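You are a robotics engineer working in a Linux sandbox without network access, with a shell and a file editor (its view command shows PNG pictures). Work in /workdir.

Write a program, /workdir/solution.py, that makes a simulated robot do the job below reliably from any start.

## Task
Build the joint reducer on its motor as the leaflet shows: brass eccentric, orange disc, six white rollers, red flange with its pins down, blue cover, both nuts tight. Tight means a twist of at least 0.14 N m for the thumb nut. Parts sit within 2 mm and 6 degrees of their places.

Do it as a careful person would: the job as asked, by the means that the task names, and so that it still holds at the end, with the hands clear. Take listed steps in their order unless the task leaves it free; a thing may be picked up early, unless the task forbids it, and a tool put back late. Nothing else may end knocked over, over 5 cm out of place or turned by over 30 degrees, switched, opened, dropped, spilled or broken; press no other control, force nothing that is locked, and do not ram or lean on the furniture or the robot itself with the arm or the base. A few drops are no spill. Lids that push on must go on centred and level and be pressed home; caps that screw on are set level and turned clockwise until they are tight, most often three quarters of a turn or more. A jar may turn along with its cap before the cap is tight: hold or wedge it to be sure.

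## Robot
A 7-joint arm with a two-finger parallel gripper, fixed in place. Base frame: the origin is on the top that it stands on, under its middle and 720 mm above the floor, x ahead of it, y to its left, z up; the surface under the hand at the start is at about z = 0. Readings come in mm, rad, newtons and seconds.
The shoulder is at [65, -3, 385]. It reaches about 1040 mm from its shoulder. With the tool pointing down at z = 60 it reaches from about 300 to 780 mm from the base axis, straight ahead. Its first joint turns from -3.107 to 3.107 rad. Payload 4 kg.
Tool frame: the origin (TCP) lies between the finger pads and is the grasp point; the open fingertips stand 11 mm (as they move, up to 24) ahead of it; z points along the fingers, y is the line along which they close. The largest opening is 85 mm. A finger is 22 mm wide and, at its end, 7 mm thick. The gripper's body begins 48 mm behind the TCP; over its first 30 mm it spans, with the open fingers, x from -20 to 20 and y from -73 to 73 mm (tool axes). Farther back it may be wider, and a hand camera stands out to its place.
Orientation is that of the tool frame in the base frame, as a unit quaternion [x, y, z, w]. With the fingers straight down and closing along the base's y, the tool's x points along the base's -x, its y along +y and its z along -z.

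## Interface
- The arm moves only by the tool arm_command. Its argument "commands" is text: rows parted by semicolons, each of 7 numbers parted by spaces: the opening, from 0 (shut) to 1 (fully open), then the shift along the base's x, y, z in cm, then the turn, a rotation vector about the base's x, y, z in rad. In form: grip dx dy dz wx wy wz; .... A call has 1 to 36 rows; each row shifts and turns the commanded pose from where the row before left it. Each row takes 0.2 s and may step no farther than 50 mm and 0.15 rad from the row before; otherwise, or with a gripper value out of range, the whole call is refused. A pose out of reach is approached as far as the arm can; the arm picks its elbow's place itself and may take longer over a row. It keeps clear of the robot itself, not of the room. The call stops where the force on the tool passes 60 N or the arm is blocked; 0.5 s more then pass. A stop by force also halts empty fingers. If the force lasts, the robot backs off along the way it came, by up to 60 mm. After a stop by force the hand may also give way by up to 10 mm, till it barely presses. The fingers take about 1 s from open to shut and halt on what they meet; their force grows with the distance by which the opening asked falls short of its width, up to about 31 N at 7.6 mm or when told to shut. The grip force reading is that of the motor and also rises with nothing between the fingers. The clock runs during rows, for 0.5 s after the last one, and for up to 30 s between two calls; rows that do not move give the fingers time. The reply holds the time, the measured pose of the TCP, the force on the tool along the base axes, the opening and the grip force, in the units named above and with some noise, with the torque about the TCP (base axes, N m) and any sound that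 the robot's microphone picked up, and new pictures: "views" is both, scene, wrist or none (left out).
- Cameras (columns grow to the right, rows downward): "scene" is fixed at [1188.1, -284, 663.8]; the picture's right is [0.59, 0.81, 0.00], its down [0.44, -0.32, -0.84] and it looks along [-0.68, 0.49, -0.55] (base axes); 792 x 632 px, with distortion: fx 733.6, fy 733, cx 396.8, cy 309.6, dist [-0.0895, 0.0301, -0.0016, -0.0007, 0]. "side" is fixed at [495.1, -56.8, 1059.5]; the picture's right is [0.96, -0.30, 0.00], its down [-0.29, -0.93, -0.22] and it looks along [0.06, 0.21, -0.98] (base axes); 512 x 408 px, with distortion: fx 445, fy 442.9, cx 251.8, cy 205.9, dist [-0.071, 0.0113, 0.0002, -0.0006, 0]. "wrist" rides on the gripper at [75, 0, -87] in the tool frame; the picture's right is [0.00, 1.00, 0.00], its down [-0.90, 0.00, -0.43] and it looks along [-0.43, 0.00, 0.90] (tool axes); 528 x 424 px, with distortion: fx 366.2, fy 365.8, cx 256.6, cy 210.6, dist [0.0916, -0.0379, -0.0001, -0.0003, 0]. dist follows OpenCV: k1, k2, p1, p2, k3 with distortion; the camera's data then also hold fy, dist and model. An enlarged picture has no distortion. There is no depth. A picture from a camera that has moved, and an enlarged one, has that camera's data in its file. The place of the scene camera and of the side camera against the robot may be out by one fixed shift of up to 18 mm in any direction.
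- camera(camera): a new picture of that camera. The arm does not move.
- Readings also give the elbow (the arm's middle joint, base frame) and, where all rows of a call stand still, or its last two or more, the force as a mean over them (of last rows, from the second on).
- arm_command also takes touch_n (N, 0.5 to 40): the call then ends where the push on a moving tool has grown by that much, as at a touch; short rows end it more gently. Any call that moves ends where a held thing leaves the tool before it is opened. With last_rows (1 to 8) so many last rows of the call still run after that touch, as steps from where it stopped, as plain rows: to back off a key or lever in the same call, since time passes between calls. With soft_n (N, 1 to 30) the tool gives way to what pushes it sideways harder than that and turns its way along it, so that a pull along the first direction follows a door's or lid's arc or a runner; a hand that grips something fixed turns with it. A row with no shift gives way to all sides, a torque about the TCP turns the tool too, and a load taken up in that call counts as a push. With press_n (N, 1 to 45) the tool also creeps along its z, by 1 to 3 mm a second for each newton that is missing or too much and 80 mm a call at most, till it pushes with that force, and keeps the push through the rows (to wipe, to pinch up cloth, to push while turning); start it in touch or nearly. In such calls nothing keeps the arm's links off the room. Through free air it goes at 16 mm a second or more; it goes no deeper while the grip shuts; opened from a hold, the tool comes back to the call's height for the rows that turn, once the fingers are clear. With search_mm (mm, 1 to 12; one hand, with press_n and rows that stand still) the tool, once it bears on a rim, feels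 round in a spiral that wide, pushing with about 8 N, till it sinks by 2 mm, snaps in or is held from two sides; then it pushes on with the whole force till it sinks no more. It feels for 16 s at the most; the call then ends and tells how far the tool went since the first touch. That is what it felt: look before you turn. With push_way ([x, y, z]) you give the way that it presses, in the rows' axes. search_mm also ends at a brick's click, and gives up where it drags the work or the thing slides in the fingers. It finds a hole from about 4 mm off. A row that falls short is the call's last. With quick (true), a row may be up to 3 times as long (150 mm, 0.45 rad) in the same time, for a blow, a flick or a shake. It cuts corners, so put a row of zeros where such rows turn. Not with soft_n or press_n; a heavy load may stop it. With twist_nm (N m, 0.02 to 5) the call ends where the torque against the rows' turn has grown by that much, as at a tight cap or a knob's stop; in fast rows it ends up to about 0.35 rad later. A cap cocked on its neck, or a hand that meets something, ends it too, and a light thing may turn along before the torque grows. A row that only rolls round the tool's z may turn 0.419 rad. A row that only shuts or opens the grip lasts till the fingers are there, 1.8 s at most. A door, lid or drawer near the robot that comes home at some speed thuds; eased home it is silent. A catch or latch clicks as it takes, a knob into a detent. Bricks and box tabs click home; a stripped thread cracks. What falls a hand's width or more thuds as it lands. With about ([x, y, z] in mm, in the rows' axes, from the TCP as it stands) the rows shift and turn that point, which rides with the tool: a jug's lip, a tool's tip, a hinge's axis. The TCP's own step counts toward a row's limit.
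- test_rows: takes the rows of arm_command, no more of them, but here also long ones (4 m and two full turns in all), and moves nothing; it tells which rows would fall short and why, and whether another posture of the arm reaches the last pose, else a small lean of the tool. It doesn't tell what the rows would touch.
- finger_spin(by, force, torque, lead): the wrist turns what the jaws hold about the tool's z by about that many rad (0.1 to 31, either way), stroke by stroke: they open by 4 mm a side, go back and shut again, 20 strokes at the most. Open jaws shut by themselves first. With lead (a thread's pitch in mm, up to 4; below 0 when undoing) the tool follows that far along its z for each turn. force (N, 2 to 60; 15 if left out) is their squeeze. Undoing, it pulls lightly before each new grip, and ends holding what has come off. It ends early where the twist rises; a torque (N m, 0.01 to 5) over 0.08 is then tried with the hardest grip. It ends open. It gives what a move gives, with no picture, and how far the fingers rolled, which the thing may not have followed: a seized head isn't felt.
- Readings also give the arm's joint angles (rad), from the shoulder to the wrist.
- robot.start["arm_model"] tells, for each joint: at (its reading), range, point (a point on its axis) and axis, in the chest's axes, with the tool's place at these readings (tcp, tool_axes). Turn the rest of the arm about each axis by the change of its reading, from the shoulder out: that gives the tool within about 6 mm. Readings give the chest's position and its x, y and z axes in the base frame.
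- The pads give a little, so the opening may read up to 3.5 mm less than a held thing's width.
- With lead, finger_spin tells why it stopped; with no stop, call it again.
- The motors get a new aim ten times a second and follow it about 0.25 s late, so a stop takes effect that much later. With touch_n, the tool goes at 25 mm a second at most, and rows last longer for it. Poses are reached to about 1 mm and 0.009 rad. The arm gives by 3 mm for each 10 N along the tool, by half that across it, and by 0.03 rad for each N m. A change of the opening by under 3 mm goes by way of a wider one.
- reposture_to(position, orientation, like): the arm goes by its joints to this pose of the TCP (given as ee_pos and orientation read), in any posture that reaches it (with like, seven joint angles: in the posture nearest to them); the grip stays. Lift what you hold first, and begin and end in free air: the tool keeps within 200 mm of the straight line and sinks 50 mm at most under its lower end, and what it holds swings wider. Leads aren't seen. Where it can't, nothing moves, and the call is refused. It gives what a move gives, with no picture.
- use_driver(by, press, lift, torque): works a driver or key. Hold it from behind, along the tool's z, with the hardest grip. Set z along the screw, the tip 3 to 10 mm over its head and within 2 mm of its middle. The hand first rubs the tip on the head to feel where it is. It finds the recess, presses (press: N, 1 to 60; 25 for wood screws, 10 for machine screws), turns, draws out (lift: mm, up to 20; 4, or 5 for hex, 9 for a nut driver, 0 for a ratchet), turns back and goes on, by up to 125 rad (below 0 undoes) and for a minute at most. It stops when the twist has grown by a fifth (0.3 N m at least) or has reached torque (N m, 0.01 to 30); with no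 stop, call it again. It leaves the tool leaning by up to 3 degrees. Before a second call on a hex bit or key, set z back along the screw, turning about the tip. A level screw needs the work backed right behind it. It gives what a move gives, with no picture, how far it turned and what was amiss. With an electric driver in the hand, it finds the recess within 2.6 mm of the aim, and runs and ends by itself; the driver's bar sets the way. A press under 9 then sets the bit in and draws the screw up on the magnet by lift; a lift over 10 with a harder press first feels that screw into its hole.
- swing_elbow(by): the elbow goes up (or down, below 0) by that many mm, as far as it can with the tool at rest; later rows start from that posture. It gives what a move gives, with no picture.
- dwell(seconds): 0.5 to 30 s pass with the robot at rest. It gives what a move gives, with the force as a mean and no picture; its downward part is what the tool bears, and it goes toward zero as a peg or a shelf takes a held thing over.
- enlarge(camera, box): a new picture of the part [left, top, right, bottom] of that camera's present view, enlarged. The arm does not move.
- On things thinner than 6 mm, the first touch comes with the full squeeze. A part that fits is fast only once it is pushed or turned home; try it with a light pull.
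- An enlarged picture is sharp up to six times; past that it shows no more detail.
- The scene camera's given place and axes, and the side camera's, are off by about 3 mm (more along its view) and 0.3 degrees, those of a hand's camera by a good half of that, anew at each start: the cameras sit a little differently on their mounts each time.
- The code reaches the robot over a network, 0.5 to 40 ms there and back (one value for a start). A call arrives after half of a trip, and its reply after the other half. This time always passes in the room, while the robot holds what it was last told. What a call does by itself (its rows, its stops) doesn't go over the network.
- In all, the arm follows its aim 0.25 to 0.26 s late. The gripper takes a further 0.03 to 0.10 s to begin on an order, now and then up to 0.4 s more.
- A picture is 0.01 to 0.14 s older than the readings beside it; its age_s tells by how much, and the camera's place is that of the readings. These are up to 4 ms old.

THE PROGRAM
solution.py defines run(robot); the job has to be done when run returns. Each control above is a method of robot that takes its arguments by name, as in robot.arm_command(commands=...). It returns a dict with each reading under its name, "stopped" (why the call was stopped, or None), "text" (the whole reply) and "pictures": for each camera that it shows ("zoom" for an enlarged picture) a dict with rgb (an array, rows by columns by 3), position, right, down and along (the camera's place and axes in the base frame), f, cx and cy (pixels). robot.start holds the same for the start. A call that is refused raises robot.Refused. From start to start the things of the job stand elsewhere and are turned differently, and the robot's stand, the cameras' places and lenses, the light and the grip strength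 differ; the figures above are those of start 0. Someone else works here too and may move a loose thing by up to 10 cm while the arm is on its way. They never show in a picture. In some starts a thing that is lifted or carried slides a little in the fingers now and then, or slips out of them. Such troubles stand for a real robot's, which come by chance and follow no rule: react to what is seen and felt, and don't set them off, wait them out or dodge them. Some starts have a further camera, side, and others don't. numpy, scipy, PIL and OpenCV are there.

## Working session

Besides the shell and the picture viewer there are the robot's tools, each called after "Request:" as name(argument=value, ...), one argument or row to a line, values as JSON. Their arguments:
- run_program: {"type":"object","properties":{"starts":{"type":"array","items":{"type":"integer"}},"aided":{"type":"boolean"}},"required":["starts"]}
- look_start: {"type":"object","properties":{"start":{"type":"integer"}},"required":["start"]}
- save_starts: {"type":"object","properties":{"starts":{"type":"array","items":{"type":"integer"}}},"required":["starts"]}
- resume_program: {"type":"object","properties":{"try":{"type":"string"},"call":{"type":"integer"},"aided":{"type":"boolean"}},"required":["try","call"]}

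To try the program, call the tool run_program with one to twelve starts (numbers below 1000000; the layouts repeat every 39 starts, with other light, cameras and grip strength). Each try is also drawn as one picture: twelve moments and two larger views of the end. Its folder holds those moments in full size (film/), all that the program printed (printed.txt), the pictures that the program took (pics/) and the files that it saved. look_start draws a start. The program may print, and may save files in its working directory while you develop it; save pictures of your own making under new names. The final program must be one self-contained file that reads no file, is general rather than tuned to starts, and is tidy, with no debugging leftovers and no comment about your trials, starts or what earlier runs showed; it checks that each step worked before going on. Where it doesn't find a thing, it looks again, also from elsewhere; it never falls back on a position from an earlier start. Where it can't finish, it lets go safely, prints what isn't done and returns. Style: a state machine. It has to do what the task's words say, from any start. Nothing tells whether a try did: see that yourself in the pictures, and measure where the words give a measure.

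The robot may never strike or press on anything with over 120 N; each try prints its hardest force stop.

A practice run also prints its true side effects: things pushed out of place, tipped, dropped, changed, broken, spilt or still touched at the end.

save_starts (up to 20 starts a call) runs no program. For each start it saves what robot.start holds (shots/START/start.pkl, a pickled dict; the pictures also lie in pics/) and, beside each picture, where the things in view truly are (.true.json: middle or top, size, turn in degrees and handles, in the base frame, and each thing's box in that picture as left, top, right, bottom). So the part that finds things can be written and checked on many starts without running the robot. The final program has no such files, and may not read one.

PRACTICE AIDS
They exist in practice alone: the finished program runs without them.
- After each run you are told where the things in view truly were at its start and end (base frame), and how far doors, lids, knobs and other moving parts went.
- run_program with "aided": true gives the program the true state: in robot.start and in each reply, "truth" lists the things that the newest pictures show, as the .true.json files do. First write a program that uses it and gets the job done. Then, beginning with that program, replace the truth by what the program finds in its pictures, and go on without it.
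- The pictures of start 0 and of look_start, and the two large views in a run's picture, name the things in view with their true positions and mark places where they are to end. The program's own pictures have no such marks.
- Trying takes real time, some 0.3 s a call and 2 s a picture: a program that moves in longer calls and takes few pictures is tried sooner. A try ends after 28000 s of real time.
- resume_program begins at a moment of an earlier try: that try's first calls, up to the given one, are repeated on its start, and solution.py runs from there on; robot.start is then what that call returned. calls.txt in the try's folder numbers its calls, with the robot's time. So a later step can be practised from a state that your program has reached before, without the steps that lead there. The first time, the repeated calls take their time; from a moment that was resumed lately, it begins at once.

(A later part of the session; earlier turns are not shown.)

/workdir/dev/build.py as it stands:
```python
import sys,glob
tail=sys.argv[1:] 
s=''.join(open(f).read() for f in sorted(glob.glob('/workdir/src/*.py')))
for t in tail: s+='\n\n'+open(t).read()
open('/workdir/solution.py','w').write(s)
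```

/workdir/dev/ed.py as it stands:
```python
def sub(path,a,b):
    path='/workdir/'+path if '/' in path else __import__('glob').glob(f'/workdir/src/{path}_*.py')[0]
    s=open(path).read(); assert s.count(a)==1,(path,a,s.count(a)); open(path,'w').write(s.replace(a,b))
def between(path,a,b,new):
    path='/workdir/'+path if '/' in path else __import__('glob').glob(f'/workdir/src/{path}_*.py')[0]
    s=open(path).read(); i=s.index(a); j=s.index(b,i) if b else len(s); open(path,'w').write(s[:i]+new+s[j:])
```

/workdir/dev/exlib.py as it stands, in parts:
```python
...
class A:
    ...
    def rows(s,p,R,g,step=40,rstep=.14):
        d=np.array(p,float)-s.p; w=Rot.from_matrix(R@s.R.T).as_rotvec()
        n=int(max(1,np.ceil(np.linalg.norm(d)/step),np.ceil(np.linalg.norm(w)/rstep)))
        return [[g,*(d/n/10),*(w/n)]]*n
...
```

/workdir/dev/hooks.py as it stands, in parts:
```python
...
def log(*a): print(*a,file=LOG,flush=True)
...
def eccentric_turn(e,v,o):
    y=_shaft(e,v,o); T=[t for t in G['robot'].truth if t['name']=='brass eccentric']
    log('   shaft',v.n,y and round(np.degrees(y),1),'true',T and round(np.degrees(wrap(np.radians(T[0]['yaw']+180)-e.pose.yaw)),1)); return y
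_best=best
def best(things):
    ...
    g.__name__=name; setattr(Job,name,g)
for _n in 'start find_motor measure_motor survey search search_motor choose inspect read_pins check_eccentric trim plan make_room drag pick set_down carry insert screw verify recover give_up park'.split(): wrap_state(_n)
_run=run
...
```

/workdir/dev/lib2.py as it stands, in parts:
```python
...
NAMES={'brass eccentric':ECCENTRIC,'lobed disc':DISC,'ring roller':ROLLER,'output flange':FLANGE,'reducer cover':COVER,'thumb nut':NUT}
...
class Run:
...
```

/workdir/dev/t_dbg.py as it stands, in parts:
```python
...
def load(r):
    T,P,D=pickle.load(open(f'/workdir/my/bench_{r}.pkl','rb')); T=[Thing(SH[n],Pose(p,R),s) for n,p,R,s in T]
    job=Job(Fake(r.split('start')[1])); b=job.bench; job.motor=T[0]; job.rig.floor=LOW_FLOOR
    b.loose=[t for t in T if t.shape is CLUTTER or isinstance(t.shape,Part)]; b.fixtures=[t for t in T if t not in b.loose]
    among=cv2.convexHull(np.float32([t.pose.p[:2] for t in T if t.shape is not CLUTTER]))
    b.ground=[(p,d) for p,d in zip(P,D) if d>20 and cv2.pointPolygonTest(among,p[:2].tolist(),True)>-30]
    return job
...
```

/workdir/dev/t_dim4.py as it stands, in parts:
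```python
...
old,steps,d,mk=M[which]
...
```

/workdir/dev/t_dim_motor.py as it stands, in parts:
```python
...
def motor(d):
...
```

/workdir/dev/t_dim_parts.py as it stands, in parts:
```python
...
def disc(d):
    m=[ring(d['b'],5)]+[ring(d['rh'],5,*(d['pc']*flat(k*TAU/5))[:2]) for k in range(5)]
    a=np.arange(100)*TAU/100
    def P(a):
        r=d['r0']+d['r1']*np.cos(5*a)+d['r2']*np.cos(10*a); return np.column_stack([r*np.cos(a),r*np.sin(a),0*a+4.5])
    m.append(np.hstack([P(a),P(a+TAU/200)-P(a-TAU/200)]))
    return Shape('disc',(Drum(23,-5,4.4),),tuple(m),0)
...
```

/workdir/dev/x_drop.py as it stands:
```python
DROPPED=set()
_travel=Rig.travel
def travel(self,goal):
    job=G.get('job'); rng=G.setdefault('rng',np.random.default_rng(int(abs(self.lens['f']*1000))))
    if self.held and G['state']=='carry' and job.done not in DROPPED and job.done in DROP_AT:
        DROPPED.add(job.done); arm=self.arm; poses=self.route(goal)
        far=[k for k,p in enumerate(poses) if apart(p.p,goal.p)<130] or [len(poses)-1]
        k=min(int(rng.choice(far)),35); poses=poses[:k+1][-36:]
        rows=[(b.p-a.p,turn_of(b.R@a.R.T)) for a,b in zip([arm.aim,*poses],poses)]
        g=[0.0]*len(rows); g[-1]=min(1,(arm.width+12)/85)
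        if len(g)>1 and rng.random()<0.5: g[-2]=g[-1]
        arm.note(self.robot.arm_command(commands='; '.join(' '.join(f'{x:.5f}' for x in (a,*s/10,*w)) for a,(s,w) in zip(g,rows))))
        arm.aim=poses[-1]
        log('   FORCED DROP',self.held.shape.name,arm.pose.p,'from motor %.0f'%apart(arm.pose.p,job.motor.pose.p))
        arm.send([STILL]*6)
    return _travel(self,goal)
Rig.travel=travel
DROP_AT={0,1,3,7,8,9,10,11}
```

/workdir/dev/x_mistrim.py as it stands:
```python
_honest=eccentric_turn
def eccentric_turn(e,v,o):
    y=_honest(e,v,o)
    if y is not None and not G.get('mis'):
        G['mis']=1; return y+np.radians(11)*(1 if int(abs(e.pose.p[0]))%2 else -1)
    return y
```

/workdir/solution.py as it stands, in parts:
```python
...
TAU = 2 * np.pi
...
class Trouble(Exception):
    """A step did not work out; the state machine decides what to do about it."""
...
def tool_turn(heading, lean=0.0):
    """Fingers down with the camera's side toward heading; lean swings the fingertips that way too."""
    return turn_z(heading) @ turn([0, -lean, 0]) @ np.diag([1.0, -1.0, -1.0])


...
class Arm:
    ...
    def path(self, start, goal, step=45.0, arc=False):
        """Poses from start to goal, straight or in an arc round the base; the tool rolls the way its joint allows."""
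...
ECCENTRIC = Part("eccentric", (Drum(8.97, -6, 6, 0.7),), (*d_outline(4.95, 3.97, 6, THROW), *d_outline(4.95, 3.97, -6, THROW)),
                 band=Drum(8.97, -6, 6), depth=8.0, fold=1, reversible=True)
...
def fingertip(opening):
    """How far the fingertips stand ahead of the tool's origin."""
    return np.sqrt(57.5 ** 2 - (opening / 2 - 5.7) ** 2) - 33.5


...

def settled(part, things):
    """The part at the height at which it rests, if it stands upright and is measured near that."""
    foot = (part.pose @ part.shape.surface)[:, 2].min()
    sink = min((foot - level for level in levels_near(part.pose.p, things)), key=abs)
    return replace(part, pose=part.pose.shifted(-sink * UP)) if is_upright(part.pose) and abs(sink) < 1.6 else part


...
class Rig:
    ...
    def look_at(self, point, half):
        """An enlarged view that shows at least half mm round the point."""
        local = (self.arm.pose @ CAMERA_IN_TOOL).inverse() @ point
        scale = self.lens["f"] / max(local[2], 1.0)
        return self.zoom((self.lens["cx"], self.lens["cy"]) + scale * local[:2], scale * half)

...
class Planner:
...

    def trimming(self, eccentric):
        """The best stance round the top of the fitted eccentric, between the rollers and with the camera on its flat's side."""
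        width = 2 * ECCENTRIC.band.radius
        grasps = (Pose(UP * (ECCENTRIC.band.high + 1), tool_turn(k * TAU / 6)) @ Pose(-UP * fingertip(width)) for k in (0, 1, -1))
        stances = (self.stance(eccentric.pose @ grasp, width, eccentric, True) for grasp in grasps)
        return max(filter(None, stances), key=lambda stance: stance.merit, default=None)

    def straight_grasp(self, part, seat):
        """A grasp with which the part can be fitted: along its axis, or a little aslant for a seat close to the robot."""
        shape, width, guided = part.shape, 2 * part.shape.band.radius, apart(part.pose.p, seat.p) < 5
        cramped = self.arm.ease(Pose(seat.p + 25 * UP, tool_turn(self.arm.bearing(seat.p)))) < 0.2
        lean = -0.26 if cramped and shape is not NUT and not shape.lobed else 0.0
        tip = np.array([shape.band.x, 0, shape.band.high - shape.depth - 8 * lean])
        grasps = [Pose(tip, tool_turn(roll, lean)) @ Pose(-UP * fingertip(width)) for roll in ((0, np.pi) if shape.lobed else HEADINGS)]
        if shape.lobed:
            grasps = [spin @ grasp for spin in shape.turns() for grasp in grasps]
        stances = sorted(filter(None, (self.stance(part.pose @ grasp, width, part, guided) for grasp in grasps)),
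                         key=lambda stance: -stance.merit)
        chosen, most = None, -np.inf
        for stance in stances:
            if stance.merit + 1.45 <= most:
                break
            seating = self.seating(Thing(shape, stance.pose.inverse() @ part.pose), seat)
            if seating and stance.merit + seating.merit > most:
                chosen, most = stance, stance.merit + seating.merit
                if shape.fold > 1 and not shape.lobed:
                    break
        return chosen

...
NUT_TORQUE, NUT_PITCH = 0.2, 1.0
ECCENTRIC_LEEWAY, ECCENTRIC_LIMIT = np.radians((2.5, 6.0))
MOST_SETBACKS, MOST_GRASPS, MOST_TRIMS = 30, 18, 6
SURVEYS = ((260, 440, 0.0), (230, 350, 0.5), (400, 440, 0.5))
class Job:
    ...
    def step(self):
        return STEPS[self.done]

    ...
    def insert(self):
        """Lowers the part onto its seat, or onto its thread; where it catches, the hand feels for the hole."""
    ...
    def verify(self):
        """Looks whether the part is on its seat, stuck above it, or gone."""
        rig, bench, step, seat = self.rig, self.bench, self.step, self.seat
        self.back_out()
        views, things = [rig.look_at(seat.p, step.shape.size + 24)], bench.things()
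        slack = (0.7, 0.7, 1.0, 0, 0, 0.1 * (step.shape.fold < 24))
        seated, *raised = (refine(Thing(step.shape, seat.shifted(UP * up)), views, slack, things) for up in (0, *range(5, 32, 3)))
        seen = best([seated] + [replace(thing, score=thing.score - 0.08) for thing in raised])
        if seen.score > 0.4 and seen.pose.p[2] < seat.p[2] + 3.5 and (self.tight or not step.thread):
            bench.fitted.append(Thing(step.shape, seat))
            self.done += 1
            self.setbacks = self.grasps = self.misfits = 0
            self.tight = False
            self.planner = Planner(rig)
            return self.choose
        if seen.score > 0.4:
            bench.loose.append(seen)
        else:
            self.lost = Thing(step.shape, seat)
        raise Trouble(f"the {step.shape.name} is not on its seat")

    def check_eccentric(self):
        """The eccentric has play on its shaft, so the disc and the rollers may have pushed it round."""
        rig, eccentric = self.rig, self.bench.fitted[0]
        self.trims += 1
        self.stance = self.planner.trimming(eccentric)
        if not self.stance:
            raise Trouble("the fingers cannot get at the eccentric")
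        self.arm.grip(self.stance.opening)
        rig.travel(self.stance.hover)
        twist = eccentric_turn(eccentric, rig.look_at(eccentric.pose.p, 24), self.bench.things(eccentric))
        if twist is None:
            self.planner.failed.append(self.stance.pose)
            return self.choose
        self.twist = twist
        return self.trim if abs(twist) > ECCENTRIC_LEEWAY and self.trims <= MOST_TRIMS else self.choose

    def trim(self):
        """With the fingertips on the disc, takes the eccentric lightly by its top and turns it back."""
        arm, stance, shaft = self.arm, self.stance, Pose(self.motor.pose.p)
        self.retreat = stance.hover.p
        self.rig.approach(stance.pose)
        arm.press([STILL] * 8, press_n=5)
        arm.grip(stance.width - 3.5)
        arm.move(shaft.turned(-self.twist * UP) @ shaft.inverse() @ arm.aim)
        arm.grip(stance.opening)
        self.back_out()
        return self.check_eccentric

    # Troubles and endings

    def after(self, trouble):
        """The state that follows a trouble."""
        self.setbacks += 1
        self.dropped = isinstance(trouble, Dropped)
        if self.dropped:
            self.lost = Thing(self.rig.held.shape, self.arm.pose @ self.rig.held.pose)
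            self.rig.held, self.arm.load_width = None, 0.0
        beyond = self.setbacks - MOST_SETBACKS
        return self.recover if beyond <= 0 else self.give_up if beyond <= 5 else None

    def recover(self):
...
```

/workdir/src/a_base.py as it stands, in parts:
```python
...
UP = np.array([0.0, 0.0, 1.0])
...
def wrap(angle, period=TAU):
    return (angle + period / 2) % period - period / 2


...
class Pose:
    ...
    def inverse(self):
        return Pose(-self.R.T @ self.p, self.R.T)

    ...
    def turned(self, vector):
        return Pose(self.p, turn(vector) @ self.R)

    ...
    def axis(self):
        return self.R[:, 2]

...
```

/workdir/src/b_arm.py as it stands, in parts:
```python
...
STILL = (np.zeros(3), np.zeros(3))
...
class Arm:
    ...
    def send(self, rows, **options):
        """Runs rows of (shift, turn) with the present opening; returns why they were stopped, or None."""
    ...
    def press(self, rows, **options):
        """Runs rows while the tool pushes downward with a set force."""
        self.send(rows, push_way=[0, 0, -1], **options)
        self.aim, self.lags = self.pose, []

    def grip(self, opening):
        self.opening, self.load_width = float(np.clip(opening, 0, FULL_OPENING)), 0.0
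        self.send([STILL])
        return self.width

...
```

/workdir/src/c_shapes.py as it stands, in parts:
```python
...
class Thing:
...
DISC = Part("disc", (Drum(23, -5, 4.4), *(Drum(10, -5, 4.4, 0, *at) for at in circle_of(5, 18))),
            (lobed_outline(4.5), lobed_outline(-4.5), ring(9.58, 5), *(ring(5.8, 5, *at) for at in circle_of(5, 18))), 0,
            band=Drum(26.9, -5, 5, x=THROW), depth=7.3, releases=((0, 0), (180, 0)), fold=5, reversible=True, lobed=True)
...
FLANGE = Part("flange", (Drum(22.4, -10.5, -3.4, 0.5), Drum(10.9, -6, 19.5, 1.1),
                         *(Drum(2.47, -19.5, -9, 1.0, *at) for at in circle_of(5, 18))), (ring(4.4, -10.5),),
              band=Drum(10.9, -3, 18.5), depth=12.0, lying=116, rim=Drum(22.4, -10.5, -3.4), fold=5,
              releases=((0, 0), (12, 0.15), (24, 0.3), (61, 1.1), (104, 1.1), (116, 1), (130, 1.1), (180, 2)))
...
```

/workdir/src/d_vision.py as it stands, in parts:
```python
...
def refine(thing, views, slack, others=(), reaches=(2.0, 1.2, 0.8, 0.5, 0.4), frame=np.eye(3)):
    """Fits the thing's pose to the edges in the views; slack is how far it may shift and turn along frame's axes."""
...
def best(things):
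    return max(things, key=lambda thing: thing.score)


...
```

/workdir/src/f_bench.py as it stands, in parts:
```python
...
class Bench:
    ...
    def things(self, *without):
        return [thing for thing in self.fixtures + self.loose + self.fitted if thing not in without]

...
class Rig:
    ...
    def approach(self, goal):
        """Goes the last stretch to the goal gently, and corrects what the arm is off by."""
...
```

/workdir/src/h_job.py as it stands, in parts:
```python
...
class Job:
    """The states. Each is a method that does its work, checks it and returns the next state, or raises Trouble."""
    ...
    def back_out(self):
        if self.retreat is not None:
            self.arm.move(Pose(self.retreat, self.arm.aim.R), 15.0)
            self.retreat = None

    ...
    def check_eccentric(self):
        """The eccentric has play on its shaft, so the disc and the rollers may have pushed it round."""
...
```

```bash
cd /workdir && cat > dev/x_trim.py <<'EOF'
_choose=Job.choose
def rows_call(arm,rows,**opt):
    arm.note(arm.robot.arm_command(commands='; '.join(' '.join(f'{x:.5f}' for x in (g/85,*np.divide(s,10),*w)) for g,s,w in rows),**opt))
    arm.aim,arm.lags,arm.opening=arm.pose,[],rows[-1][0]
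def variant(self,kind,press,squeeze,n):
    arm, stance, shaft = self.arm, self.stance, Pose(self.motor.pose.p)
    self.retreat = stance.hover.p
    self.rig.approach(stance.pose)
    goal=shaft.turned(-self.twist * UP) @ shaft.inverse() @ arm.aim
    s,w=(goal.p-arm.aim.p)/n,-self.twist*UP/n; Z=np.zeros(3); o,c=stance.opening,stance.width-squeeze
    if kind=='A':
        arm.press([STILL] * 8, press_n=press); arm.grip(c); w0=arm.width; z0=arm.pose.p[2]
        arm.send([(s,w)]*n)
    elif kind=='B':
        arm.press([STILL] * 8, press_n=press); w0=0; z0=arm.pose.p[2]
        rows_call(arm,[(c,Z,Z)]*6+[(c,s,w)]*n+[(c,Z,Z)]*2,press_n=press,push_way=[0,0,-1])
    elif kind=='C':
        w0=z0=0
        rows_call(arm,[(o,Z,Z)]*8+[(c,Z,Z)]*6+[(c,s,w)]*n+[(c,Z,Z)]*2,press_n=press,push_way=[0,0,-1])
    note=f'w {w0} {arm.width} z {z0:.1f} {arm.pose.p[2]:.1f} F {arm.force}'
    arm.grip(stance.opening)
    self.back_out()
    return note
def choose(self):
    if self.done<8: return _choose(self)
    def ty():
        T={t['name']:t['yaw'] for t in G['robot'].truth}; my=np.degrees(self.motor.pose.yaw)
        return wrap(T.get('brass eccentric',np.nan)+180-my,360),wrap(T.get('lobed disc',np.nan)+180-my,72)
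    self.check_eccentric()
    for rep in range(4):
        for v in (('A',5,3.5,1),('A',5,2,3),('B',5,3.5,3),('C',5,3.5,3),('C',10,3.5,3),('C',10,7,3),('C',5,2,3)):
            a=ty(); self.trims=0; want=-6 if a[0]>0 else 6; self.twist=-np.radians(want); note=variant(self,*v); self.planner.failed.clear(); self.check_eccentric(); b=ty()
            log('TRIM',*v,'from',round(a[0]),'got',round((b[0]-a[0])*np.sign(want),1),'disc',round(b[1],1),note)
    return self.park
choose.__name__='choose'; Job.choose=choose
EOF
python3 dev/build.py dev/hooks.py dev/x_trim.py
```

```text
(no output)
```

Request:
run_program(
  starts=[354,373,360],
  aided=true,
)

```text
start 354: the program ran to its end; ended at 1007 s after 699 calls; force stops 0; side effects: none; picture: runs/030_start354/film.png
truly, at the start (base frame, mm): brass eccentric middle [815.0, 203.0, 6.0], turned 100.0 degrees; lobed disc middle [655.0, 183.0, 22.0], turned -14.0 degrees; ring roller middle [397.0, 371.0, 10.0], turned -132.0 degrees; ring roller middle [382.0, 60.0, 10.0], turned -177.0 degrees; ring roller middle [424.0, 440.0, 10.0], turned 78.0 degrees; ring roller middle [255.0, 353.0, 10.0], turned -44.0 degrees; ring roller middle [323.0, 119.0, 10.0], turned 91.0 degrees; ring roller middle [471.0, 164.0, 10.0], turned 44.0 degrees; output flange middle [545.0, 400.0, 20.0], turned 42.0 degrees; reducer cover middle [830.0, 394.0, 9.0], turned 58.0 degrees; thumb nut middle [274.0, 304.0, 11.0], turned 63.0 degrees; thumb nut middle [522.0, 90.0, 13.0], turned -71.0 degrees; peg holder middle [360.0, 265.0, 8.0], turned 0.0 degrees; power connector middle [195.0, 240.0, 11.0], turned -5.0 degrees; reducer leaflet middle [446.0, 574.0, 133.0], turned -1.0 degrees; plug-in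 relay middle [145.0, 310.0, 17.0], turned 6.0 degrees
truly, at the end (base frame, mm): brass eccentric middle [528.0, 255.0, 78.0], turned -3.0 degrees; lobed disc middle [527.0, 254.0, 77.0], turned 76.0 degrees; ring roller middle [509.0, 226.0, 82.0], turned 123.0 degrees; ring roller middle [542.0, 227.0, 82.0], turned 136.0 degrees; ring roller middle [558.0, 255.0, 82.0], turned -51.0 degrees; ring roller middle [508.0, 284.0, 82.0], turned -59.0 degrees; ring roller middle [541.0, 284.0, 82.0], turned 176.0 degrees; ring roller middle [492.0, 255.0, 82.0], turned -54.0 degrees; output flange middle [545.0, 400.0, 20.0], turned 42.0 degrees; reducer cover middle [830.0, 394.0, 9.0], turned 58.0 degrees; thumb nut middle [274.0, 304.0, 11.0], turned 63.0 degrees; thumb nut middle [522.0, 90.0, 13.0], turned -71.0 degrees; disc holder middle [641.0, 154.0, 11.0], turned -29.0 degrees; peg holder middle [360.0, 265.0, 8.0], turned 0.0 degrees; reducer leaflet middle [446.0, 574.0, 133.0], turned -1.0 degrees
Not done: flange, cover, nut, nut
calls 699 cpu 161 4:pick:the roller has moved 4:inspect:ler where one was seen

start 373: the program ran to its end; ended at 1091 s after 732 calls; force stops 0; side effects: none; picture: runs/030_start373/film.png
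truly, at the start (base frame, mm): brass eccentric middle [578.0, 78.0, 6.0], turned 147.0 degrees; lobed disc middle [856.0, 281.0, 22.0], turned 18.0 degrees; ring roller middle [771.0, 183.0, 10.0], turned -69.0 degrees; ring roller middle [632.0, 324.0, 10.0], turned -122.0 degrees; ring roller middle [805.0, 62.0, 10.0], turned -32.0 degrees; ring roller middle [544.0, 269.0, 10.0], turned 51.0 degrees; ring roller middle [384.0, 237.0, 10.0], turned 173.0 degrees; ring roller middle [787.0, 236.0, 10.0], turned 58.0 degrees; output flange middle [696.0, 49.0, 20.0], turned -50.0 degrees; reducer cover middle [714.0, 335.0, 9.0], turned 172.0 degrees; thumb nut middle [587.0, 281.0, 13.0], turned 74.0 degrees; thumb nut middle [583.0, 347.0, 13.0], turned 122.0 degrees; mainboard leaflet middle [145.0, 529.0, 133.0], turned 0.0 degrees; plug-in relay middle [295.0, 260.0, 17.0], turned 6.0 degrees; power connector middle [345.0, 190.0, 11.0], turned -5.0 degrees; motor connector middle [290.0, 175.0, 11.0], turned 3.0 degrees
truly, at the end (base frame, mm): brass eccentric middle [678.0, 205.0, 78.0], turned 0.0 degrees; lobed disc middle [679.0, 206.0, 77.0], turned -139.0 degrees; ring roller middle [659.0, 176.0, 82.0], turned -158.0 degrees; ring roller middle [708.0, 205.0, 82.0], turned -74.0 degrees; ring roller middle [692.0, 234.0, 82.0], turned 115.0 degrees; ring roller middle [642.0, 205.0, 82.0], turned 156.0 degrees; ring roller middle [659.0, 233.0, 82.0], turned 85.0 degrees; ring roller middle [692.0, 176.0, 82.0], turned -76.0 degrees; output flange middle [696.0, 49.0, 20.0], turned -50.0 degrees; reducer cover middle [714.0, 335.0, 9.0], turned 172.0 degrees; thumb nut middle [587.0, 281.0, 13.0], turned 74.0 degrees; thumb nut middle [583.0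, 347.0, 13.0], turned 122.0 degrees; peg holder middle [496.0, 137.0, 8.0], turned -15.0 degrees; disc holder middle [859.0, 249.0, 11.0], turned 3.0 degrees; reducer leaflet middle [687.0, 509.0, 133.0], turned 2.0 degrees
Not done: flange, cover, nut, nut
calls 732 cpu 161 7:carry:ped out of the fingers

start 360: the program ran to its end; ended at 941 s after 637 calls; force stops 0; side effects: none; picture: runs/030_start360/film.png
truly, at the start (base frame, mm): brass eccentric middle [550.0, -49.0, 6.0], turned 103.0 degrees; lobed disc middle [672.0, -256.0, 22.0], turned -29.0 degrees; ring roller middle [376.0, -256.0, 10.0], turned 148.0 degrees; ring roller middle [572.0, -17.0, 10.0], turned 109.0 degrees; ring roller middle [647.0, -392.0, 10.0], turned 62.0 degrees; ring roller middle [507.0, 58.0, 10.0], turned -119.0 degrees; ring roller middle [425.0, 42.0, 10.0], turned 82.0 degrees; ring roller middle [445.0, -220.0, 10.0], turned 153.0 degrees; output flange middle [572.0, -487.0, 20.0], turned -113.0 degrees; reducer cover middle [881.0, -354.0, 9.0], turned 162.0 degrees; thumb nut middle [450.0, -157.0, 17.0], turned 71.0 degrees; thumb nut middle [619.0, -120.0, 13.0], turned 38.0 degrees; peg holder middle [442.0, -67.0, 8.0], turned -45.0 degrees; power connector middle [308.0, 32.0, 11.0], turned -50.0 degrees; motor connector middle [258.0, 60.0, 11.0], turned -42.0 degrees; disc holder middle [652.0, -280.0, 11.0], turned -44.0 degrees
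truly, at the end (base frame, mm): brass eccentric middle [554.0, -193.0, 78.0], turned -42.0 degrees; lobed disc middle [552.0, -193.0, 77.0], turned 31.0 degrees; ring roller middle [519.0, -200.0, 82.0], turned 57.0 degrees; ring roller middle [575.0, -215.0, 82.0], turned -43.0 degrees; ring roller middle [543.0, -223.0, 82.0], turned -57.0 degrees; ring roller middle [584.0, -182.0, 82.0], turned 98.0 degrees; ring roller middle [560.0, -159.0, 82.0], turned 7.0 degrees; ring roller middle [528.0, -168.0, 82.0], turned 2.0 degrees; output flange middle [572.0, -487.0, 20.0], turned -113.0 degrees; reducer cover middle [881.0, -354.0, 9.0], turned 162.0 degrees; thumb nut middle [450.0, -157.0, 17.0], turned 71.0 degrees; thumb nut middle [619.0, -120.0, 13.0], turned 38.0 degrees; disc holder middle [652.0, -280.0, 11.0], turned -44.0 degrees; reducer leaflet middle [768.0, -13.0, 133.0], turned -47.0 degrees; peg holder middle [442.0, -67.0, 8.0], turned -45.0 degrees
Not done: flange, cover, nut, nut
calls 637 cpu 139 6:pick:ped out of the fingers 7:pick:the roller has moved
```

```bash
cd /workdir && cat > /tmp/tr.py <<'EOF'
import glob,collections,sys
D=collections.defaultdict(list)
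for f in sorted(glob.glob(f'/workdir/runs/{sys.argv[1]}_*/log.txt')):
    for l in open(f):
        if l.startswith('TRIM'):
            w=l.split(); i=w.index('from'); D[' '.join(w[1:i])].append((w[i+1],float(w[i+3]),float(w[i+5]),w[i+8],w[i+11]))
for k,v in D.items():
    print(k,'| got',' '.join('%.0f'%x[1] for x in v),'| disc',' '.join('%.0f'%x[2] for x in v),'| w',' '.join(x[3] for x in v[::2]),'| z',' '.join(x[4] for x in v[::2]))
EOF
python3 /tmp/tr.py 030
```

```text
A 5 3.5 1 | got 4 6 3 6 5 7 6 5 1 6 6 7 | disc 0 -1 2 4 1 1 4 5 -0 -0 3 5 | w 16.5 15.9 16.9 16.8 14.4 16.6 | z 106.9 107.5 106.4 106.5 108.4 106.7
A 5 2 3 | got 1 4 3 4 3 6 4 4 6 7 1 6 | disc 0 -1 4 5 -0 1 5 5 -0 -1 3 5 | w 17.4 17.4 17.7 17.4 17.3 15.6 | z 106.6 106.4 106.2 106.2 106.6 108.5
B 5 3.5 3 | got 6 5 6 7 7 5 4 6 6 7 6 5 | disc 0 -1 4 5 -0 1 5 5 -0 -1 3 5 | w 17.0 16.4 17.1 16.6 16.8 16.2 | z 106.7 107.2 106.5 106.4 106.7 107.3
C 5 3.5 3 | got 7 5 6 7 7 5 4 6 7 6 6 5 | disc 0 -1 4 5 -0 1 5 5 -1 -1 3 5 | w 16.9 17.0 17.5 16.5 17.5 16.7 | z 106.5 106.6 106.2 106.6 106.4 106.6
C 10 3.5 3 | got 6 4 4 7 5 3 2 3 6 7 1 5 | disc -1 2 4 5 -0 4 5 5 2 2 3 5 | w 17.3 17.2 16.9 17.1 16.7 15.9 | z 106.4 106.5 106.4 106.2 106.6 107.5
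C 10 7 3 | got 6 -3 5 7 5 6 4 5 -0 1 7 1 | disc -1 1 4 5 1 4 5 5 2 2 3 5 | w 16.8 16.4 16.9 11.3 11.1 17.1 | z 106.5 106.7 106.3 108.2 108.3 106.6
C 5 2 3 | got 5 3 -0 4 -0 5 5 1 6 4 2 1 | disc -2 2 4 4 1 5 5 4 -0 2 3 5 | w 17.3 15.7 15.6 17.2 17.3 17.3 | z 106.6 108.6 108.2 106.3 106.5 106.7
```

```bash
cd /workdir/dev && cat > t_x.py <<'EOF'
from lib2 import *
out=[]; n=0
for f in sorted(glob.glob('/workdir/runs/02[2-69]_*/views.pkl')+glob.glob('/workdir/runs/030_*/views.pkl')):
    recs,states,*_=pickle.load(open(f,'rb')); prev=None
    def state(k): return [x for x in states if x['n']<=k][-1]
    for r in recs:
        st=state(r['n']-1); tool=Pose(*r['tool'])
        T=[t for t in r['truth'] if t['name'] in NAMES and np.linalg.norm(tool@(0,0,22)-t['centre'])<22]
        if st['state'] in('pick','carry') and T and r['width']<60:
            t=T[0]; rel=wrap(np.radians(t['yaw'])-tool.yaw); h=tool.inverse()@np.array(t['centre'])
            if st['state']=='carry' and prev and prev[0]==t['name'] and tool.axis[2]<-.99:
                n+=1; d=np.degrees(wrap(rel-prev[1])); dh=h-prev[2]
                if abs(d)>2 or np.abs(dh).max()>2.5: out.append(f"{f[14:26]} {t['name'][-6:]} {d:.0f} {dh.round(0)} t{t['tilt']}")
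            prev=(t['name'],rel,h)
print(n); print('\n'.join(out))
EOF
OMP_NUM_THREADS=1 python3 t_x.py
```

```text
409
022_start251 roller 23 [-1. -1. -0.] t0
022_start257  cover -2 [ 0. -1.  1.] t0
022_start262 roller 0 [-3.  0. -0.] t1
022_start264 entric -1 [1. 0. 3.] t0
022_start265 roller 1 [-0.  3. -0.] t1
022_start272 roller -14 [1. 1. 0.] t0
024_start274 roller 0 [ 1. -3. -0.] t0
024_start281 entric 0 [ 0. -3.  0.] t0
024_start281 roller -0 [3. 0. 0.] t0
024_start281 roller -1 [ 1. -3.  0.] t180
024_start284 mb nut -7 [ 1. -1. -1.] t0
026_start294 roller -0 [-3. -0. -0.] t0
026_start294  cover 3 [-1. -1.  1.] t0
026_start302 roller -0 [ 0. -3. -0.] t0
026_start308 roller -0 [-3.  2. -0.] t0
029_start354 flange 2 [ 3. -0.  6.] t1
029_start360 roller 0 [ 3. -0. -0.] t0
029_start360 flange -6 [1. 2. 1.] t0
029_start373 entric 0 [ 3. -0. -0.] t180
029_start373 roller 3 [-0. -1. -0.] t1
029_start377 entric -0 [ 3. -1.  0.] t0
029_start377 roller 0 [ 1.  3. -1.] t0
029_start377 roller -12 [-1.  3. -0.] t0
029_start377 flange 0 [-3.  0.  0.] t1
030_start354 roller 8 [ 2. -1. -0.] t0
030_start354 roller -0 [ 0. -3.  0.] t0
030_start373 roller -0 [ 3. -0.  0.] t1
```

```bash
cd /workdir/dev && cat > t_x.py <<'EOF'
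from lib2 import *
o=[]
for f in sorted(glob.glob('/workdir/runs/02[4-69]_*/views.pkl')):
    R=Run(f.split('/')[3])
    for r in R.recs:
        st=R.state(r['n']-1)
        if st['state']=='verify' and st['done']==8:
            job=R.job(r['n']-1,'verify'); v=R[r['n']]; disc=job.bench.fitted[1]; others=job.bench.things(disc)+[Thing(FLANGE,job.seat)]
            fits=[refine(Thing(DISC,disc.pose.turned(UP*a)),[v],(0.5,0.5,0.2,0,0,0.05),others) for a in (-0.07,0,0.07)]
            b=best(fits); T=[t for t in r['truth'] if t['name']=='lobed disc']; my=round(np.degrees(job.motor.pose.yaw)/15)*15+180
            o.append(f"{f[18:26][-3:]}:{np.degrees(wrap(b.pose.yaw-disc.pose.yaw)):.1f}/{T and wrap(T[0]['yaw']-my,72)}s{b.score*100:.0f}")
print(' '.join(o))
EOF
OMP_NUM_THREADS=1 python3 t_x.py
```

```text
274:-1.7/0.0s65 277:-0.0/0.0s70 281:0.6/0.0s66 284:0.8/1.0s69 286:0.6/[]s68 287:0.1/0.0s67 288:-0.8/-1.0s66 292:1.1/[]s65 294:-0.6/0.0s64 302:0.6/0.0s65 305:0.5/0.0s69 307:0.0/0.0s66 308:0.1/0.0s67 309:0.3/0.0s70 312:0.0/0.0s68 353:0.3/0.0s62 354:0.0/0.0s67 356:0.1/0.0s66 360:-1.2/-2.0s68 362:0.1/0.0s71 363:0.3/0.0s65 373:-0.7/0.0s62 377:0.4/0.0s71
```

```bash
cd /workdir && cat > /tmp/e2.py <<'EOF'
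import sys; sys.path.insert(0,'/workdir/dev')
from ed import *
between('g','    def trimming(self','    def straight_grasp','''    def trimming(self, part, height):
        """The best stance round a fitted part with the fingertips at this height on it, between the pins and with the camera toward its x."""
        width = 2 * part.shape.band.radius
        grasps = (Pose(UP * height, tool_turn(k * TAU / 6)) @ Pose(-UP * fingertip(width)) for k in (0, 1, -1))
        stances = (self.stance(part.pose @ grasp, width, part, True) for grasp in grasps)
        return max(filter(None, stances), key=lambda stance: stance.merit, default=None)

''')
sub('e','''def settled(part, things):''','''def disc_turn(disc, view, others):
    """How far the fitted disc has turned, told by its lobes; 0 where they do not show well."""
    seen = best(refine(Thing(DISC, disc.pose.turned(UP * angle)), [view], (0.5, 0.5, 0.2, 0, 0, 0.05), others) for angle in (0, -0.07, 0.07))
    return wrap(seen.pose.yaw - disc.pose.yaw) * (seen.score > 0.45)


def settled(part, things):''')
sub('h','''ECCENTRIC_LEEWAY, ECCENTRIC_LIMIT = np.radians((2.5, 6.0))
MOST_SETBACKS, MOST_GRASPS, MOST_TRIMS = 30, 18, 6''','''ECCENTRIC_LEEWAY, ECCENTRIC_LIMIT, FLANGE_PLAY = np.radians((2.5, 6.0, 3.0))
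MOST_SETBACKS, MOST_GRASPS, MOST_TRIMS = 30, 18, 8''')
sub('h','''            self.planner = Planner(rig)
            return self.choose''','''            self.planner = Planner(rig)
            return self.check_flange if step.shape is FLANGE else self.choose''')
between('h','    def check_eccentric(self):','    # Troubles and endings','''    def check_eccentric(self):
        """The eccentric has play on its shaft, so the disc and the rollers may have pushed it round."""
        rig, eccentric = self.rig, self.bench.fitted[0]
        self.trims += 1
        stance = self.planner.trimming(eccentric, ECCENTRIC.band.high + 1)
        if not stance:
            raise Trouble("the fingers cannot get at the eccentric")
        self.arm.grip(stance.opening)
        rig.travel(stance.hover)
        twist = eccentric_turn(eccentric, rig.look_at(eccentric.pose.p, 24), self.bench.things(eccentric))
        if twist is None:
            self.planner.failed.append(stance.pose)
            return self.choose
        self.twist = twist
        if abs(twist) > ECCENTRIC_LEEWAY and self.trims <= MOST_TRIMS:
            self.turn_back(stance, twist)
        return self.choose

    def check_flange(self):
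        """A flange that has twisted in the fingers by more than its play gives itself away by pushing the disc round."""
        rig, disc, flange = self.rig, self.bench.fitted[1], self.bench.fitted[-1]
        twist = disc_turn(disc, rig.look_at(disc.pose.p, 48), self.bench.things(disc))
        stance = abs(twist) > FLANGE_PLAY and self.setbacks < 3 and self.planner.trimming(flange, FLANGE.band.low + 3)
        if not stance:
            return self.choose
        self.setbacks += 1
        self.arm.grip(stance.opening)
        rig.travel(stance.hover)
        self.turn_back(stance, twist + np.sign(twist) * FLANGE_PLAY)
        return self.check_flange

    def turn_back(self, stance, twist):
        """With the fingertips bearing down beside a fitted part, takes it lightly and turns it about the shaft."""
        arm, shaft = self.arm, Pose(self.motor.pose.p)
        self.retreat = stance.hover.p
        self.rig.approach(stance.pose)
        arm.press([STILL] * 8, press_n=5)
        shift = (shaft.turned(-twist * UP) @ shaft.inverse() @ arm.aim).p - arm.aim.p
        arm.opening = stance.width - 3.5
        arm.press([STILL] * 6 + [(shift / 3, -twist * UP / 3)] * 3 + [STILL] * 2, press_n=5)
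        arm.grip(stance.opening)
        self.back_out()

''')
sub('dev/hooks.py','check_eccentric trim plan','check_eccentric check_flange plan')
sub('dev/hooks.py','''_best=best''','''_disc=disc_turn
def disc_turn(d,v,o):
    y=_disc(d,v,o); T={t['name']:t['yaw'] for t in G['robot'].truth}
    log('   shaft',v.n,'D%.1f'%np.degrees(y),'true',','.join('%.0f'%wrap(T[k]+180-np.degrees(d.pose.yaw),72) for k in('lobed disc','output flange') if k in T)); return y
_best=best''')
open('/workdir/dev/x_twist.py','w').write('''_pins2=pins_turn
def pins_turn(f,v,o):
    y=_pins2(f,v,o)
    if y is not None and not G.get('tw'):
        G['tw']=1; k=int(abs(f.pose.p[0]))%4; log('   TWIST',(7,-7,9,-8)[k]); return y+np.radians((7,-7,9,-8)[k])
    return y
''')
EOF
python3 /tmp/e2.py; sed -i 's/^DROP_AT=.*/DROP_AT={0,3,8,9,10}/' dev/x_drop.py; python3 dev/build.py dev/hooks.py dev/x_twist.py dev/x_mistrim.py; python3 -c "import ast;ast.parse(open('solution.py').read())"
```

```text
(no output)
```

Request:
run_program(
  starts=[378,351,352,355,357,358],
  aided=true,
)

```text
start 378: the program ran to its end; ended at 1338 s after 619 calls; force stops 0; side effects: none; picture: runs/031_start378/film.png
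truly, at the start (base frame, mm): brass eccentric middle [431.0, 206.0, 6.0], turned -175.0 degrees; lobed disc middle [332.0, -117.0, 22.0], turned -110.0 degrees; ring roller middle [477.0, -1.0, 10.0], turned -39.0 degrees; ring roller middle [585.0, 173.0, 10.0], turned -106.0 degrees; ring roller middle [529.0, -11.0, 10.0], turned -118.0 degrees; ring roller middle [407.0, 56.0, 18.0], turned 10.0 degrees; ring roller middle [354.0, 148.0, 10.0], turned -53.0 degrees; ring roller middle [250.0, 242.0, 10.0], turned -148.0 degrees; output flange middle [158.0, -136.0, 20.0], turned 112.0 degrees; reducer cover middle [216.0, -240.0, 9.0], turned -43.0 degrees; thumb nut middle [248.0, 113.0, 13.0], turned 73.0 degrees; thumb nut middle [634.0, 103.0, 13.0], turned -144.0 degrees
truly, at the end (base frame, mm): brass eccentric middle [373.0, 13.0, 78.0], turned -135.0 degrees; lobed disc middle [371.0, 13.0, 77.0], turned 9.0 degrees; ring roller middle [343.0, 23.0, 82.0], turned 21.0 degrees; ring roller middle [384.0, -18.0, 82.0], turned 16.0 degrees; ring roller middle [351.0, -9.0, 82.0], turned -133.0 degrees; ring roller middle [398.0, 37.0, 82.0], turned -154.0 degrees; ring roller middle [367.0, 46.0, 82.0], turned -24.0 degrees; ring roller middle [407.0, 6.0, 82.0], turned 77.0 degrees; output flange middle [375.0, 14.0, 95.0], turned 81.0 degrees; reducer cover middle [375.0, 14.0, 101.0], turned -75.0 degrees; thumb nut middle [398.0, 37.0, 111.0], turned -57.0 degrees; thumb nut middle [351.0, -9.0, 111.0], turned -64.0 degrees; reducer leaflet middle [549.0, -195.0, 133.0], turned -133.0 degrees; peg holder middle [499.0, 124.0, 8.0], turned -135.0 degrees; disc holder middle [305.0, -100.0, 11.0], turned -125.0 degrees; power connector middle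 [598.0, 258.0, 11.0], turned -140.0 degrees
The reducer is built.
calls 619 cpu 241 5:pick:did not get the roller 5:inspect:ler where one was seen

start 351: the program ran to its end; ended at 1338 s after 603 calls; force stops 0; side effects: none; picture: runs/031_start351/film.png
truly, at the start (base frame, mm): brass eccentric middle [751.0, 115.0, 6.0], turned -28.0 degrees; lobed disc middle [683.0, 250.0, 22.0], turned 22.0 degrees; ring roller middle [462.0, 140.0, 10.0], turned 73.0 degrees; ring roller middle [266.0, 295.0, 7.0], turned -101.0 degrees; ring roller middle [685.0, 379.0, 10.0], turned 113.0 degrees; ring roller middle [355.0, 83.0, 10.0], turned 11.0 degrees; ring roller middle [428.0, 114.0, 10.0], turned -74.0 degrees; ring roller middle [542.0, 113.0, 10.0], turned -31.0 degrees; output flange middle [555.0, 312.0, 20.0], turned 3.0 degrees; reducer cover middle [858.0, 306.0, 9.0], turned 78.0 degrees; thumb nut middle [478.0, 56.0, 13.0], turned -5.0 degrees; thumb nut middle [633.0, 361.0, 13.0], turned 2.0 degrees; reducer leaflet middle [435.0, 493.0, 133.0], turned 0.0 degrees; peg holder middle [341.0, 255.0, 8.0], turned -14.0 degrees; power connector middle [195.0, 190.0, 11.0], turned -5.0 degrees; plug-in relay middle [145.0, 260.0, 17.0], turned 6.0 degrees
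truly, at the end (base frame, mm): brass eccentric middle [527.0, 206.0, 78.0], turned 13.0 degrees; lobed disc middle [526.0, 204.0, 77.0], turned 73.0 degrees; ring roller middle [492.0, 205.0, 82.0], turned 64.0 degrees; ring roller middle [508.0, 234.0, 82.0], turned -72.0 degrees; ring roller middle [558.0, 205.0, 82.0], turned 25.0 degrees; ring roller middle [542.0, 176.0, 82.0], turned -58.0 degrees; ring roller middle [508.0, 176.0, 82.0], turned 167.0 degrees; ring roller middle [541.0, 234.0, 82.0], turned 162.0 degrees; output flange middle [525.0, 205.0, 95.0], turned -138.0 degrees; reducer cover middle [525.0, 206.0, 101.0], turned -60.0 degrees; thumb nut middle [492.0, 205.0, 111.0], turned -45.0 degrees; thumb nut middle [558.0, 205.0, 111.0], turned -81.0 degrees; disc holder middle [689.0, 219.0, 11.0], turned 7.0 degrees; reducer leaflet middle [435.0, 493.0, 133.0], turned 0.0 degrees; peg holder middle [341.0, 255.0, 8.0], turned -14.0 degrees
The reducer is built.
calls 603 cpu 257 3:carry:ped out of the fingers 6:set_down:ped out of the fingers

start 352: the program ran to its end; ended at 1207 s after 534 calls; force stops 0; side effects: none; picture: runs/031_start352/film.png
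truly, at the start (base frame, mm): brass eccentric middle [536.0, 68.0, 6.0], turned -64.0 degrees; lobed disc middle [686.0, 254.0, 22.0], turned 12.0 degrees; ring roller middle [615.0, 205.0, 10.0], turned -22.0 degrees; ring roller middle [672.0, 365.0, 10.0], turned -139.0 degrees; ring roller middle [262.0, 94.0, 10.0], turned -30.0 degrees; ring roller middle [276.0, 349.0, 10.0], turned 33.0 degrees; ring roller middle [488.0, 384.0, 10.0], turned 146.0 degrees; ring roller middle [527.0, 365.0, 10.0], turned -70.0 degrees; output flange middle [807.0, 55.0, 20.0], turned -132.0 degrees; reducer cover middle [797.0, 274.0, 9.0], turned -69.0 degrees; thumb nut middle [592.0, 313.0, 13.0], turned -88.0 degrees; thumb nut middle [384.0, 44.0, 13.0], turned 82.0 degrees; disc holder middle [686.0, 223.0, 11.0], turned -3.0 degrees; peg holder middle [360.0, 215.0, 8.0], turned 0.0 degrees
truly, at the end (base frame, mm): brass eccentric middle [528.0, 205.0, 78.0], turned 0.0 degrees; lobed disc middle [527.0, 204.0, 77.0], turned 72.0 degrees; ring roller middle [492.0, 205.0, 82.0], turned -127.0 degrees; ring roller middle [541.0, 177.0, 82.0], turned -125.0 degrees; ring roller middle [558.0, 205.0, 82.0], turned -44.0 degrees; ring roller middle [541.0, 234.0, 82.0], turned 139.0 degrees; ring roller middle [508.0, 234.0, 82.0], turned -178.0 degrees; ring roller middle [508.0, 177.0, 82.0], turned -71.0 degrees; output flange middle [525.0, 205.0, 95.0], turned 70.0 degrees; reducer cover middle [525.0, 206.0, 101.0], turned 120.0 degrees; thumb nut middle [492.0, 205.0, 111.0], turned -140.0 degrees; thumb nut middle [558.0, 205.0, 111.0], turned 21.0 degrees; disc holder middle [686.0, 223.0, 11.0], turned -3.0 degrees; peg holder middle [360.0, 215.0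, 8.0], turned 0.0 degrees; reducer leaflet middle [608.0, 515.0, 133.0], turned 0.0 degrees
The reducer is built.
calls 534 cpu 212 4:carry:ped out of the fingers

start 355: the program ran to its end; ended at 1078 s after 466 calls; force stops 0; side effects: none; picture: runs/031_start355/film.png
truly, at the start (base frame, mm): brass eccentric middle [535.0, 400.0, 6.0], turned 71.0 degrees; lobed disc middle [696.0, 182.0, 22.0], turned -20.0 degrees; ring roller middle [524.0, 126.0, 10.0], turned 73.0 degrees; ring roller middle [301.0, 147.0, 19.0], turned 81.0 degrees; ring roller middle [485.0, 376.0, 10.0], turned 109.0 degrees; ring roller middle [213.0, 177.0, 10.0], turned -88.0 degrees; ring roller middle [453.0, -12.0, 10.0], turned 2.0 degrees; ring roller middle [474.0, 151.0, 10.0], turned -60.0 degrees; output flange middle [665.0, 389.0, 20.0], turned -73.0 degrees; reducer cover middle [821.0, 368.0, 9.0], turned 158.0 degrees; thumb nut middle [438.0, 363.0, 13.0], turned -16.0 degrees; thumb nut middle [238.0, 320.0, 13.0], turned 61.0 degrees; peg holder middle [342.0, 217.0, 8.0], turned 8.0 degrees; reducer leaflet middle [479.0, 553.0, 133.0], turned 6.0 degrees; power connector middle [195.0, 240.0, 11.0], turned -5.0 degrees; plug-in relay middle [145.0, 310.0, 17.0], turned 6.0 degrees
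truly, at the end (base frame, mm): brass eccentric middle [527.0, 255.0, 78.0], turned 0.0 degrees; lobed disc middle [527.0, 253.0, 77.0], turned 75.0 degrees; ring roller middle [508.0, 226.0, 82.0], turned -46.0 degrees; ring roller middle [558.0, 255.0, 82.0], turned 67.0 degrees; ring roller middle [542.0, 226.0, 82.0], turned 50.0 degrees; ring roller middle [508.0, 284.0, 82.0], turned -102.0 degrees; ring roller middle [541.0, 284.0, 82.0], turned -84.0 degrees; ring roller middle [492.0, 255.0, 82.0], turned -164.0 degrees; output flange middle [525.0, 255.0, 95.0], turned 143.0 degrees; reducer cover middle [525.0, 256.0, 101.0], turned 60.0 degrees; thumb nut middle [492.0, 255.0, 111.0], turned -41.0 degrees; thumb nut middle [558.0, 255.0, 111.0], turned 25.0 degrees; disc holder middle [679.0, 155.0, 11.0], turned -35.0 degrees; reducer leaflet middle [479.0, 553.0, 133.0], turned 6.0 degrees; peg holder middle [341.0, 214.0, 8.0], turned 9.0 degrees
The reducer is built.
calls 466 cpu 178

start 357: the program ran to its end; ended at 1365 s after 619 calls; force stops 0; side effects: none; picture: runs/031_start357/film.png
truly, at the start (base frame, mm): brass eccentric middle [891.0, 191.0, 6.0], turned -19.0 degrees; lobed disc middle [710.0, 249.0, 22.0], turned 18.0 degrees; ring roller middle [382.0, 282.0, 19.0], turned 5.0 degrees; ring roller middle [596.0, 73.0, 10.0], turned 80.0 degrees; ring roller middle [566.0, 119.0, 10.0], turned -54.0 degrees; ring roller middle [310.0, 132.0, 10.0], turned -43.0 degrees; ring roller middle [527.0, 101.0, 10.0], turned -86.0 degrees; ring roller middle [462.0, 51.0, 10.0], turned -66.0 degrees; output flange middle [704.0, 84.0, 20.0], turned 178.0 degrees; reducer cover middle [850.0, 287.0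, 9.0], turned 125.0 degrees; thumb nut middle [521.0, 56.0, 13.0], turned -52.0 degrees; thumb nut middle [453.0, 337.0, 13.0], turned -32.0 degrees; peg holder middle [407.0, 219.0, 8.0], turned 1.0 degrees; power connector middle [245.0, 190.0, 11.0], turned -5.0 degrees; motor connector middle [190.0, 175.0, 11.0], turned 3.0 degrees
truly, at the end (base frame, mm): brass eccentric middle [577.0, 205.0, 78.0], turned -1.0 degrees; lobed disc middle [576.0, 204.0, 77.0], turned 75.0 degrees; ring roller middle [592.0, 234.0, 82.0], turned 67.0 degrees; ring roller middle [591.0, 177.0, 82.0], turned 30.0 degrees; ring roller middle [542.0, 205.0, 82.0], turned 140.0 degrees; ring roller middle [558.0, 177.0, 82.0], turned 152.0 degrees; ring roller middle [608.0, 205.0, 82.0], turned -45.0 degrees; output flange middle [575.0, 205.0, 95.0], turned 71.0 degrees; reducer cover middle [574.0, 205.0, 101.0], turned 180.0 degrees; thumb nut middle [542.0, 205.0, 111.0], turned -82.0 degrees; thumb nut middle [608.0, 205.0, 111.0], turned -115.0 degrees; disc holder middle [713.0, 218.0, 11.0], turned 3.0 degrees; reducer leaflet middle [535.0, 450.0, 133.0], turned -2.0 degrees; peg holder middle [407.0, 219.0, 8.0], turned 1.0 degrees
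The reducer is built.
calls 619 cpu 269 0:insert:ntric does not go home

start 358: the program ran to its end; ended at 1404 s after 605 calls; force stops 0; side effects: none; picture: runs/031_start358/film.png
truly, at the start (base frame, mm): brass eccentric middle [532.0, 146.0, 6.0], turned 42.0 degrees; lobed disc middle [644.0, 165.0, 22.0], turned 11.0 degrees; ring roller middle [400.0, 221.0, 10.0], turned 112.0 degrees; ring roller middle [429.0, 427.0, 7.0], turned 3.0 degrees; ring roller middle [245.0, 313.0, 10.0], turned 79.0 degrees; ring roller middle [566.0, 390.0, 10.0], turned 22.0 degrees; ring roller middle [330.0, 159.0, 10.0], turned 158.0 degrees; ring roller middle [517.0, 407.0, 10.0], turned -42.0 degrees; output flange middle [753.0, 113.0, 20.0], turned 156.0 degrees; reducer cover middle [798.0, 325.0, 9.0], turned 110.0 degrees; thumb nut middle [458.0, 199.0, 13.0], turned 14.0 degrees; thumb nut middle [491.0, 365.0, 13.0], turned 159.0 degrees; peg holder middle [390.0, 339.0, 8.0], turned -7.0 degrees; reducer leaflet middle [489.0, 549.0, 133.0], turned -4.0 degrees; power connector middle [195.0, 240.0, 11.0], turned -5.0 degrees; plug-in relay middle [145.0, 310.0, 17.0], turned 6.0 degrees
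truly, at the end (base frame, mm): brass eccentric middle [528.0, 255.0, 78.0], turned -7.0 degrees; lobed disc middle [527.0, 253.0, 77.0], turned 75.0 degrees; ring roller middle [492.0, 255.0, 82.0], turned 98.0 degrees; ring roller middle [508.0, 284.0, 82.0], turned -94.0 degrees; ring roller middle [558.0, 255.0, 82.0], turned -25.0 degrees; ring roller middle [542.0, 284.0, 82.0], turned 25.0 degrees; ring roller middle [541.0, 227.0, 82.0], turned 83.0 degrees; ring roller middle [508.0, 226.0, 82.0], turned 18.0 degrees; output flange middle [525.0, 255.0, 95.0], turned 71.0 degrees; reducer cover middle [525.0, 255.0, 101.0], turned 0.0 degrees; thumb nut middle [492.0, 255.0, 111.0], turned -23.0 degrees; thumb nut middle [558.0, 255.0, 111.0], turned -7.0 degrees; disc holder middle [644.0, 133.0, 11.0], turned -4.0 degrees; peg holder middle [390.0, 339.0, 8.0], turned -7.0 degrees; reducer leaflet middle [489.0, 549.0, 133.0], turned -4.0 degrees
The reducer is built.
calls 605 cpu 292 3:pick:ped out of the fingers
```

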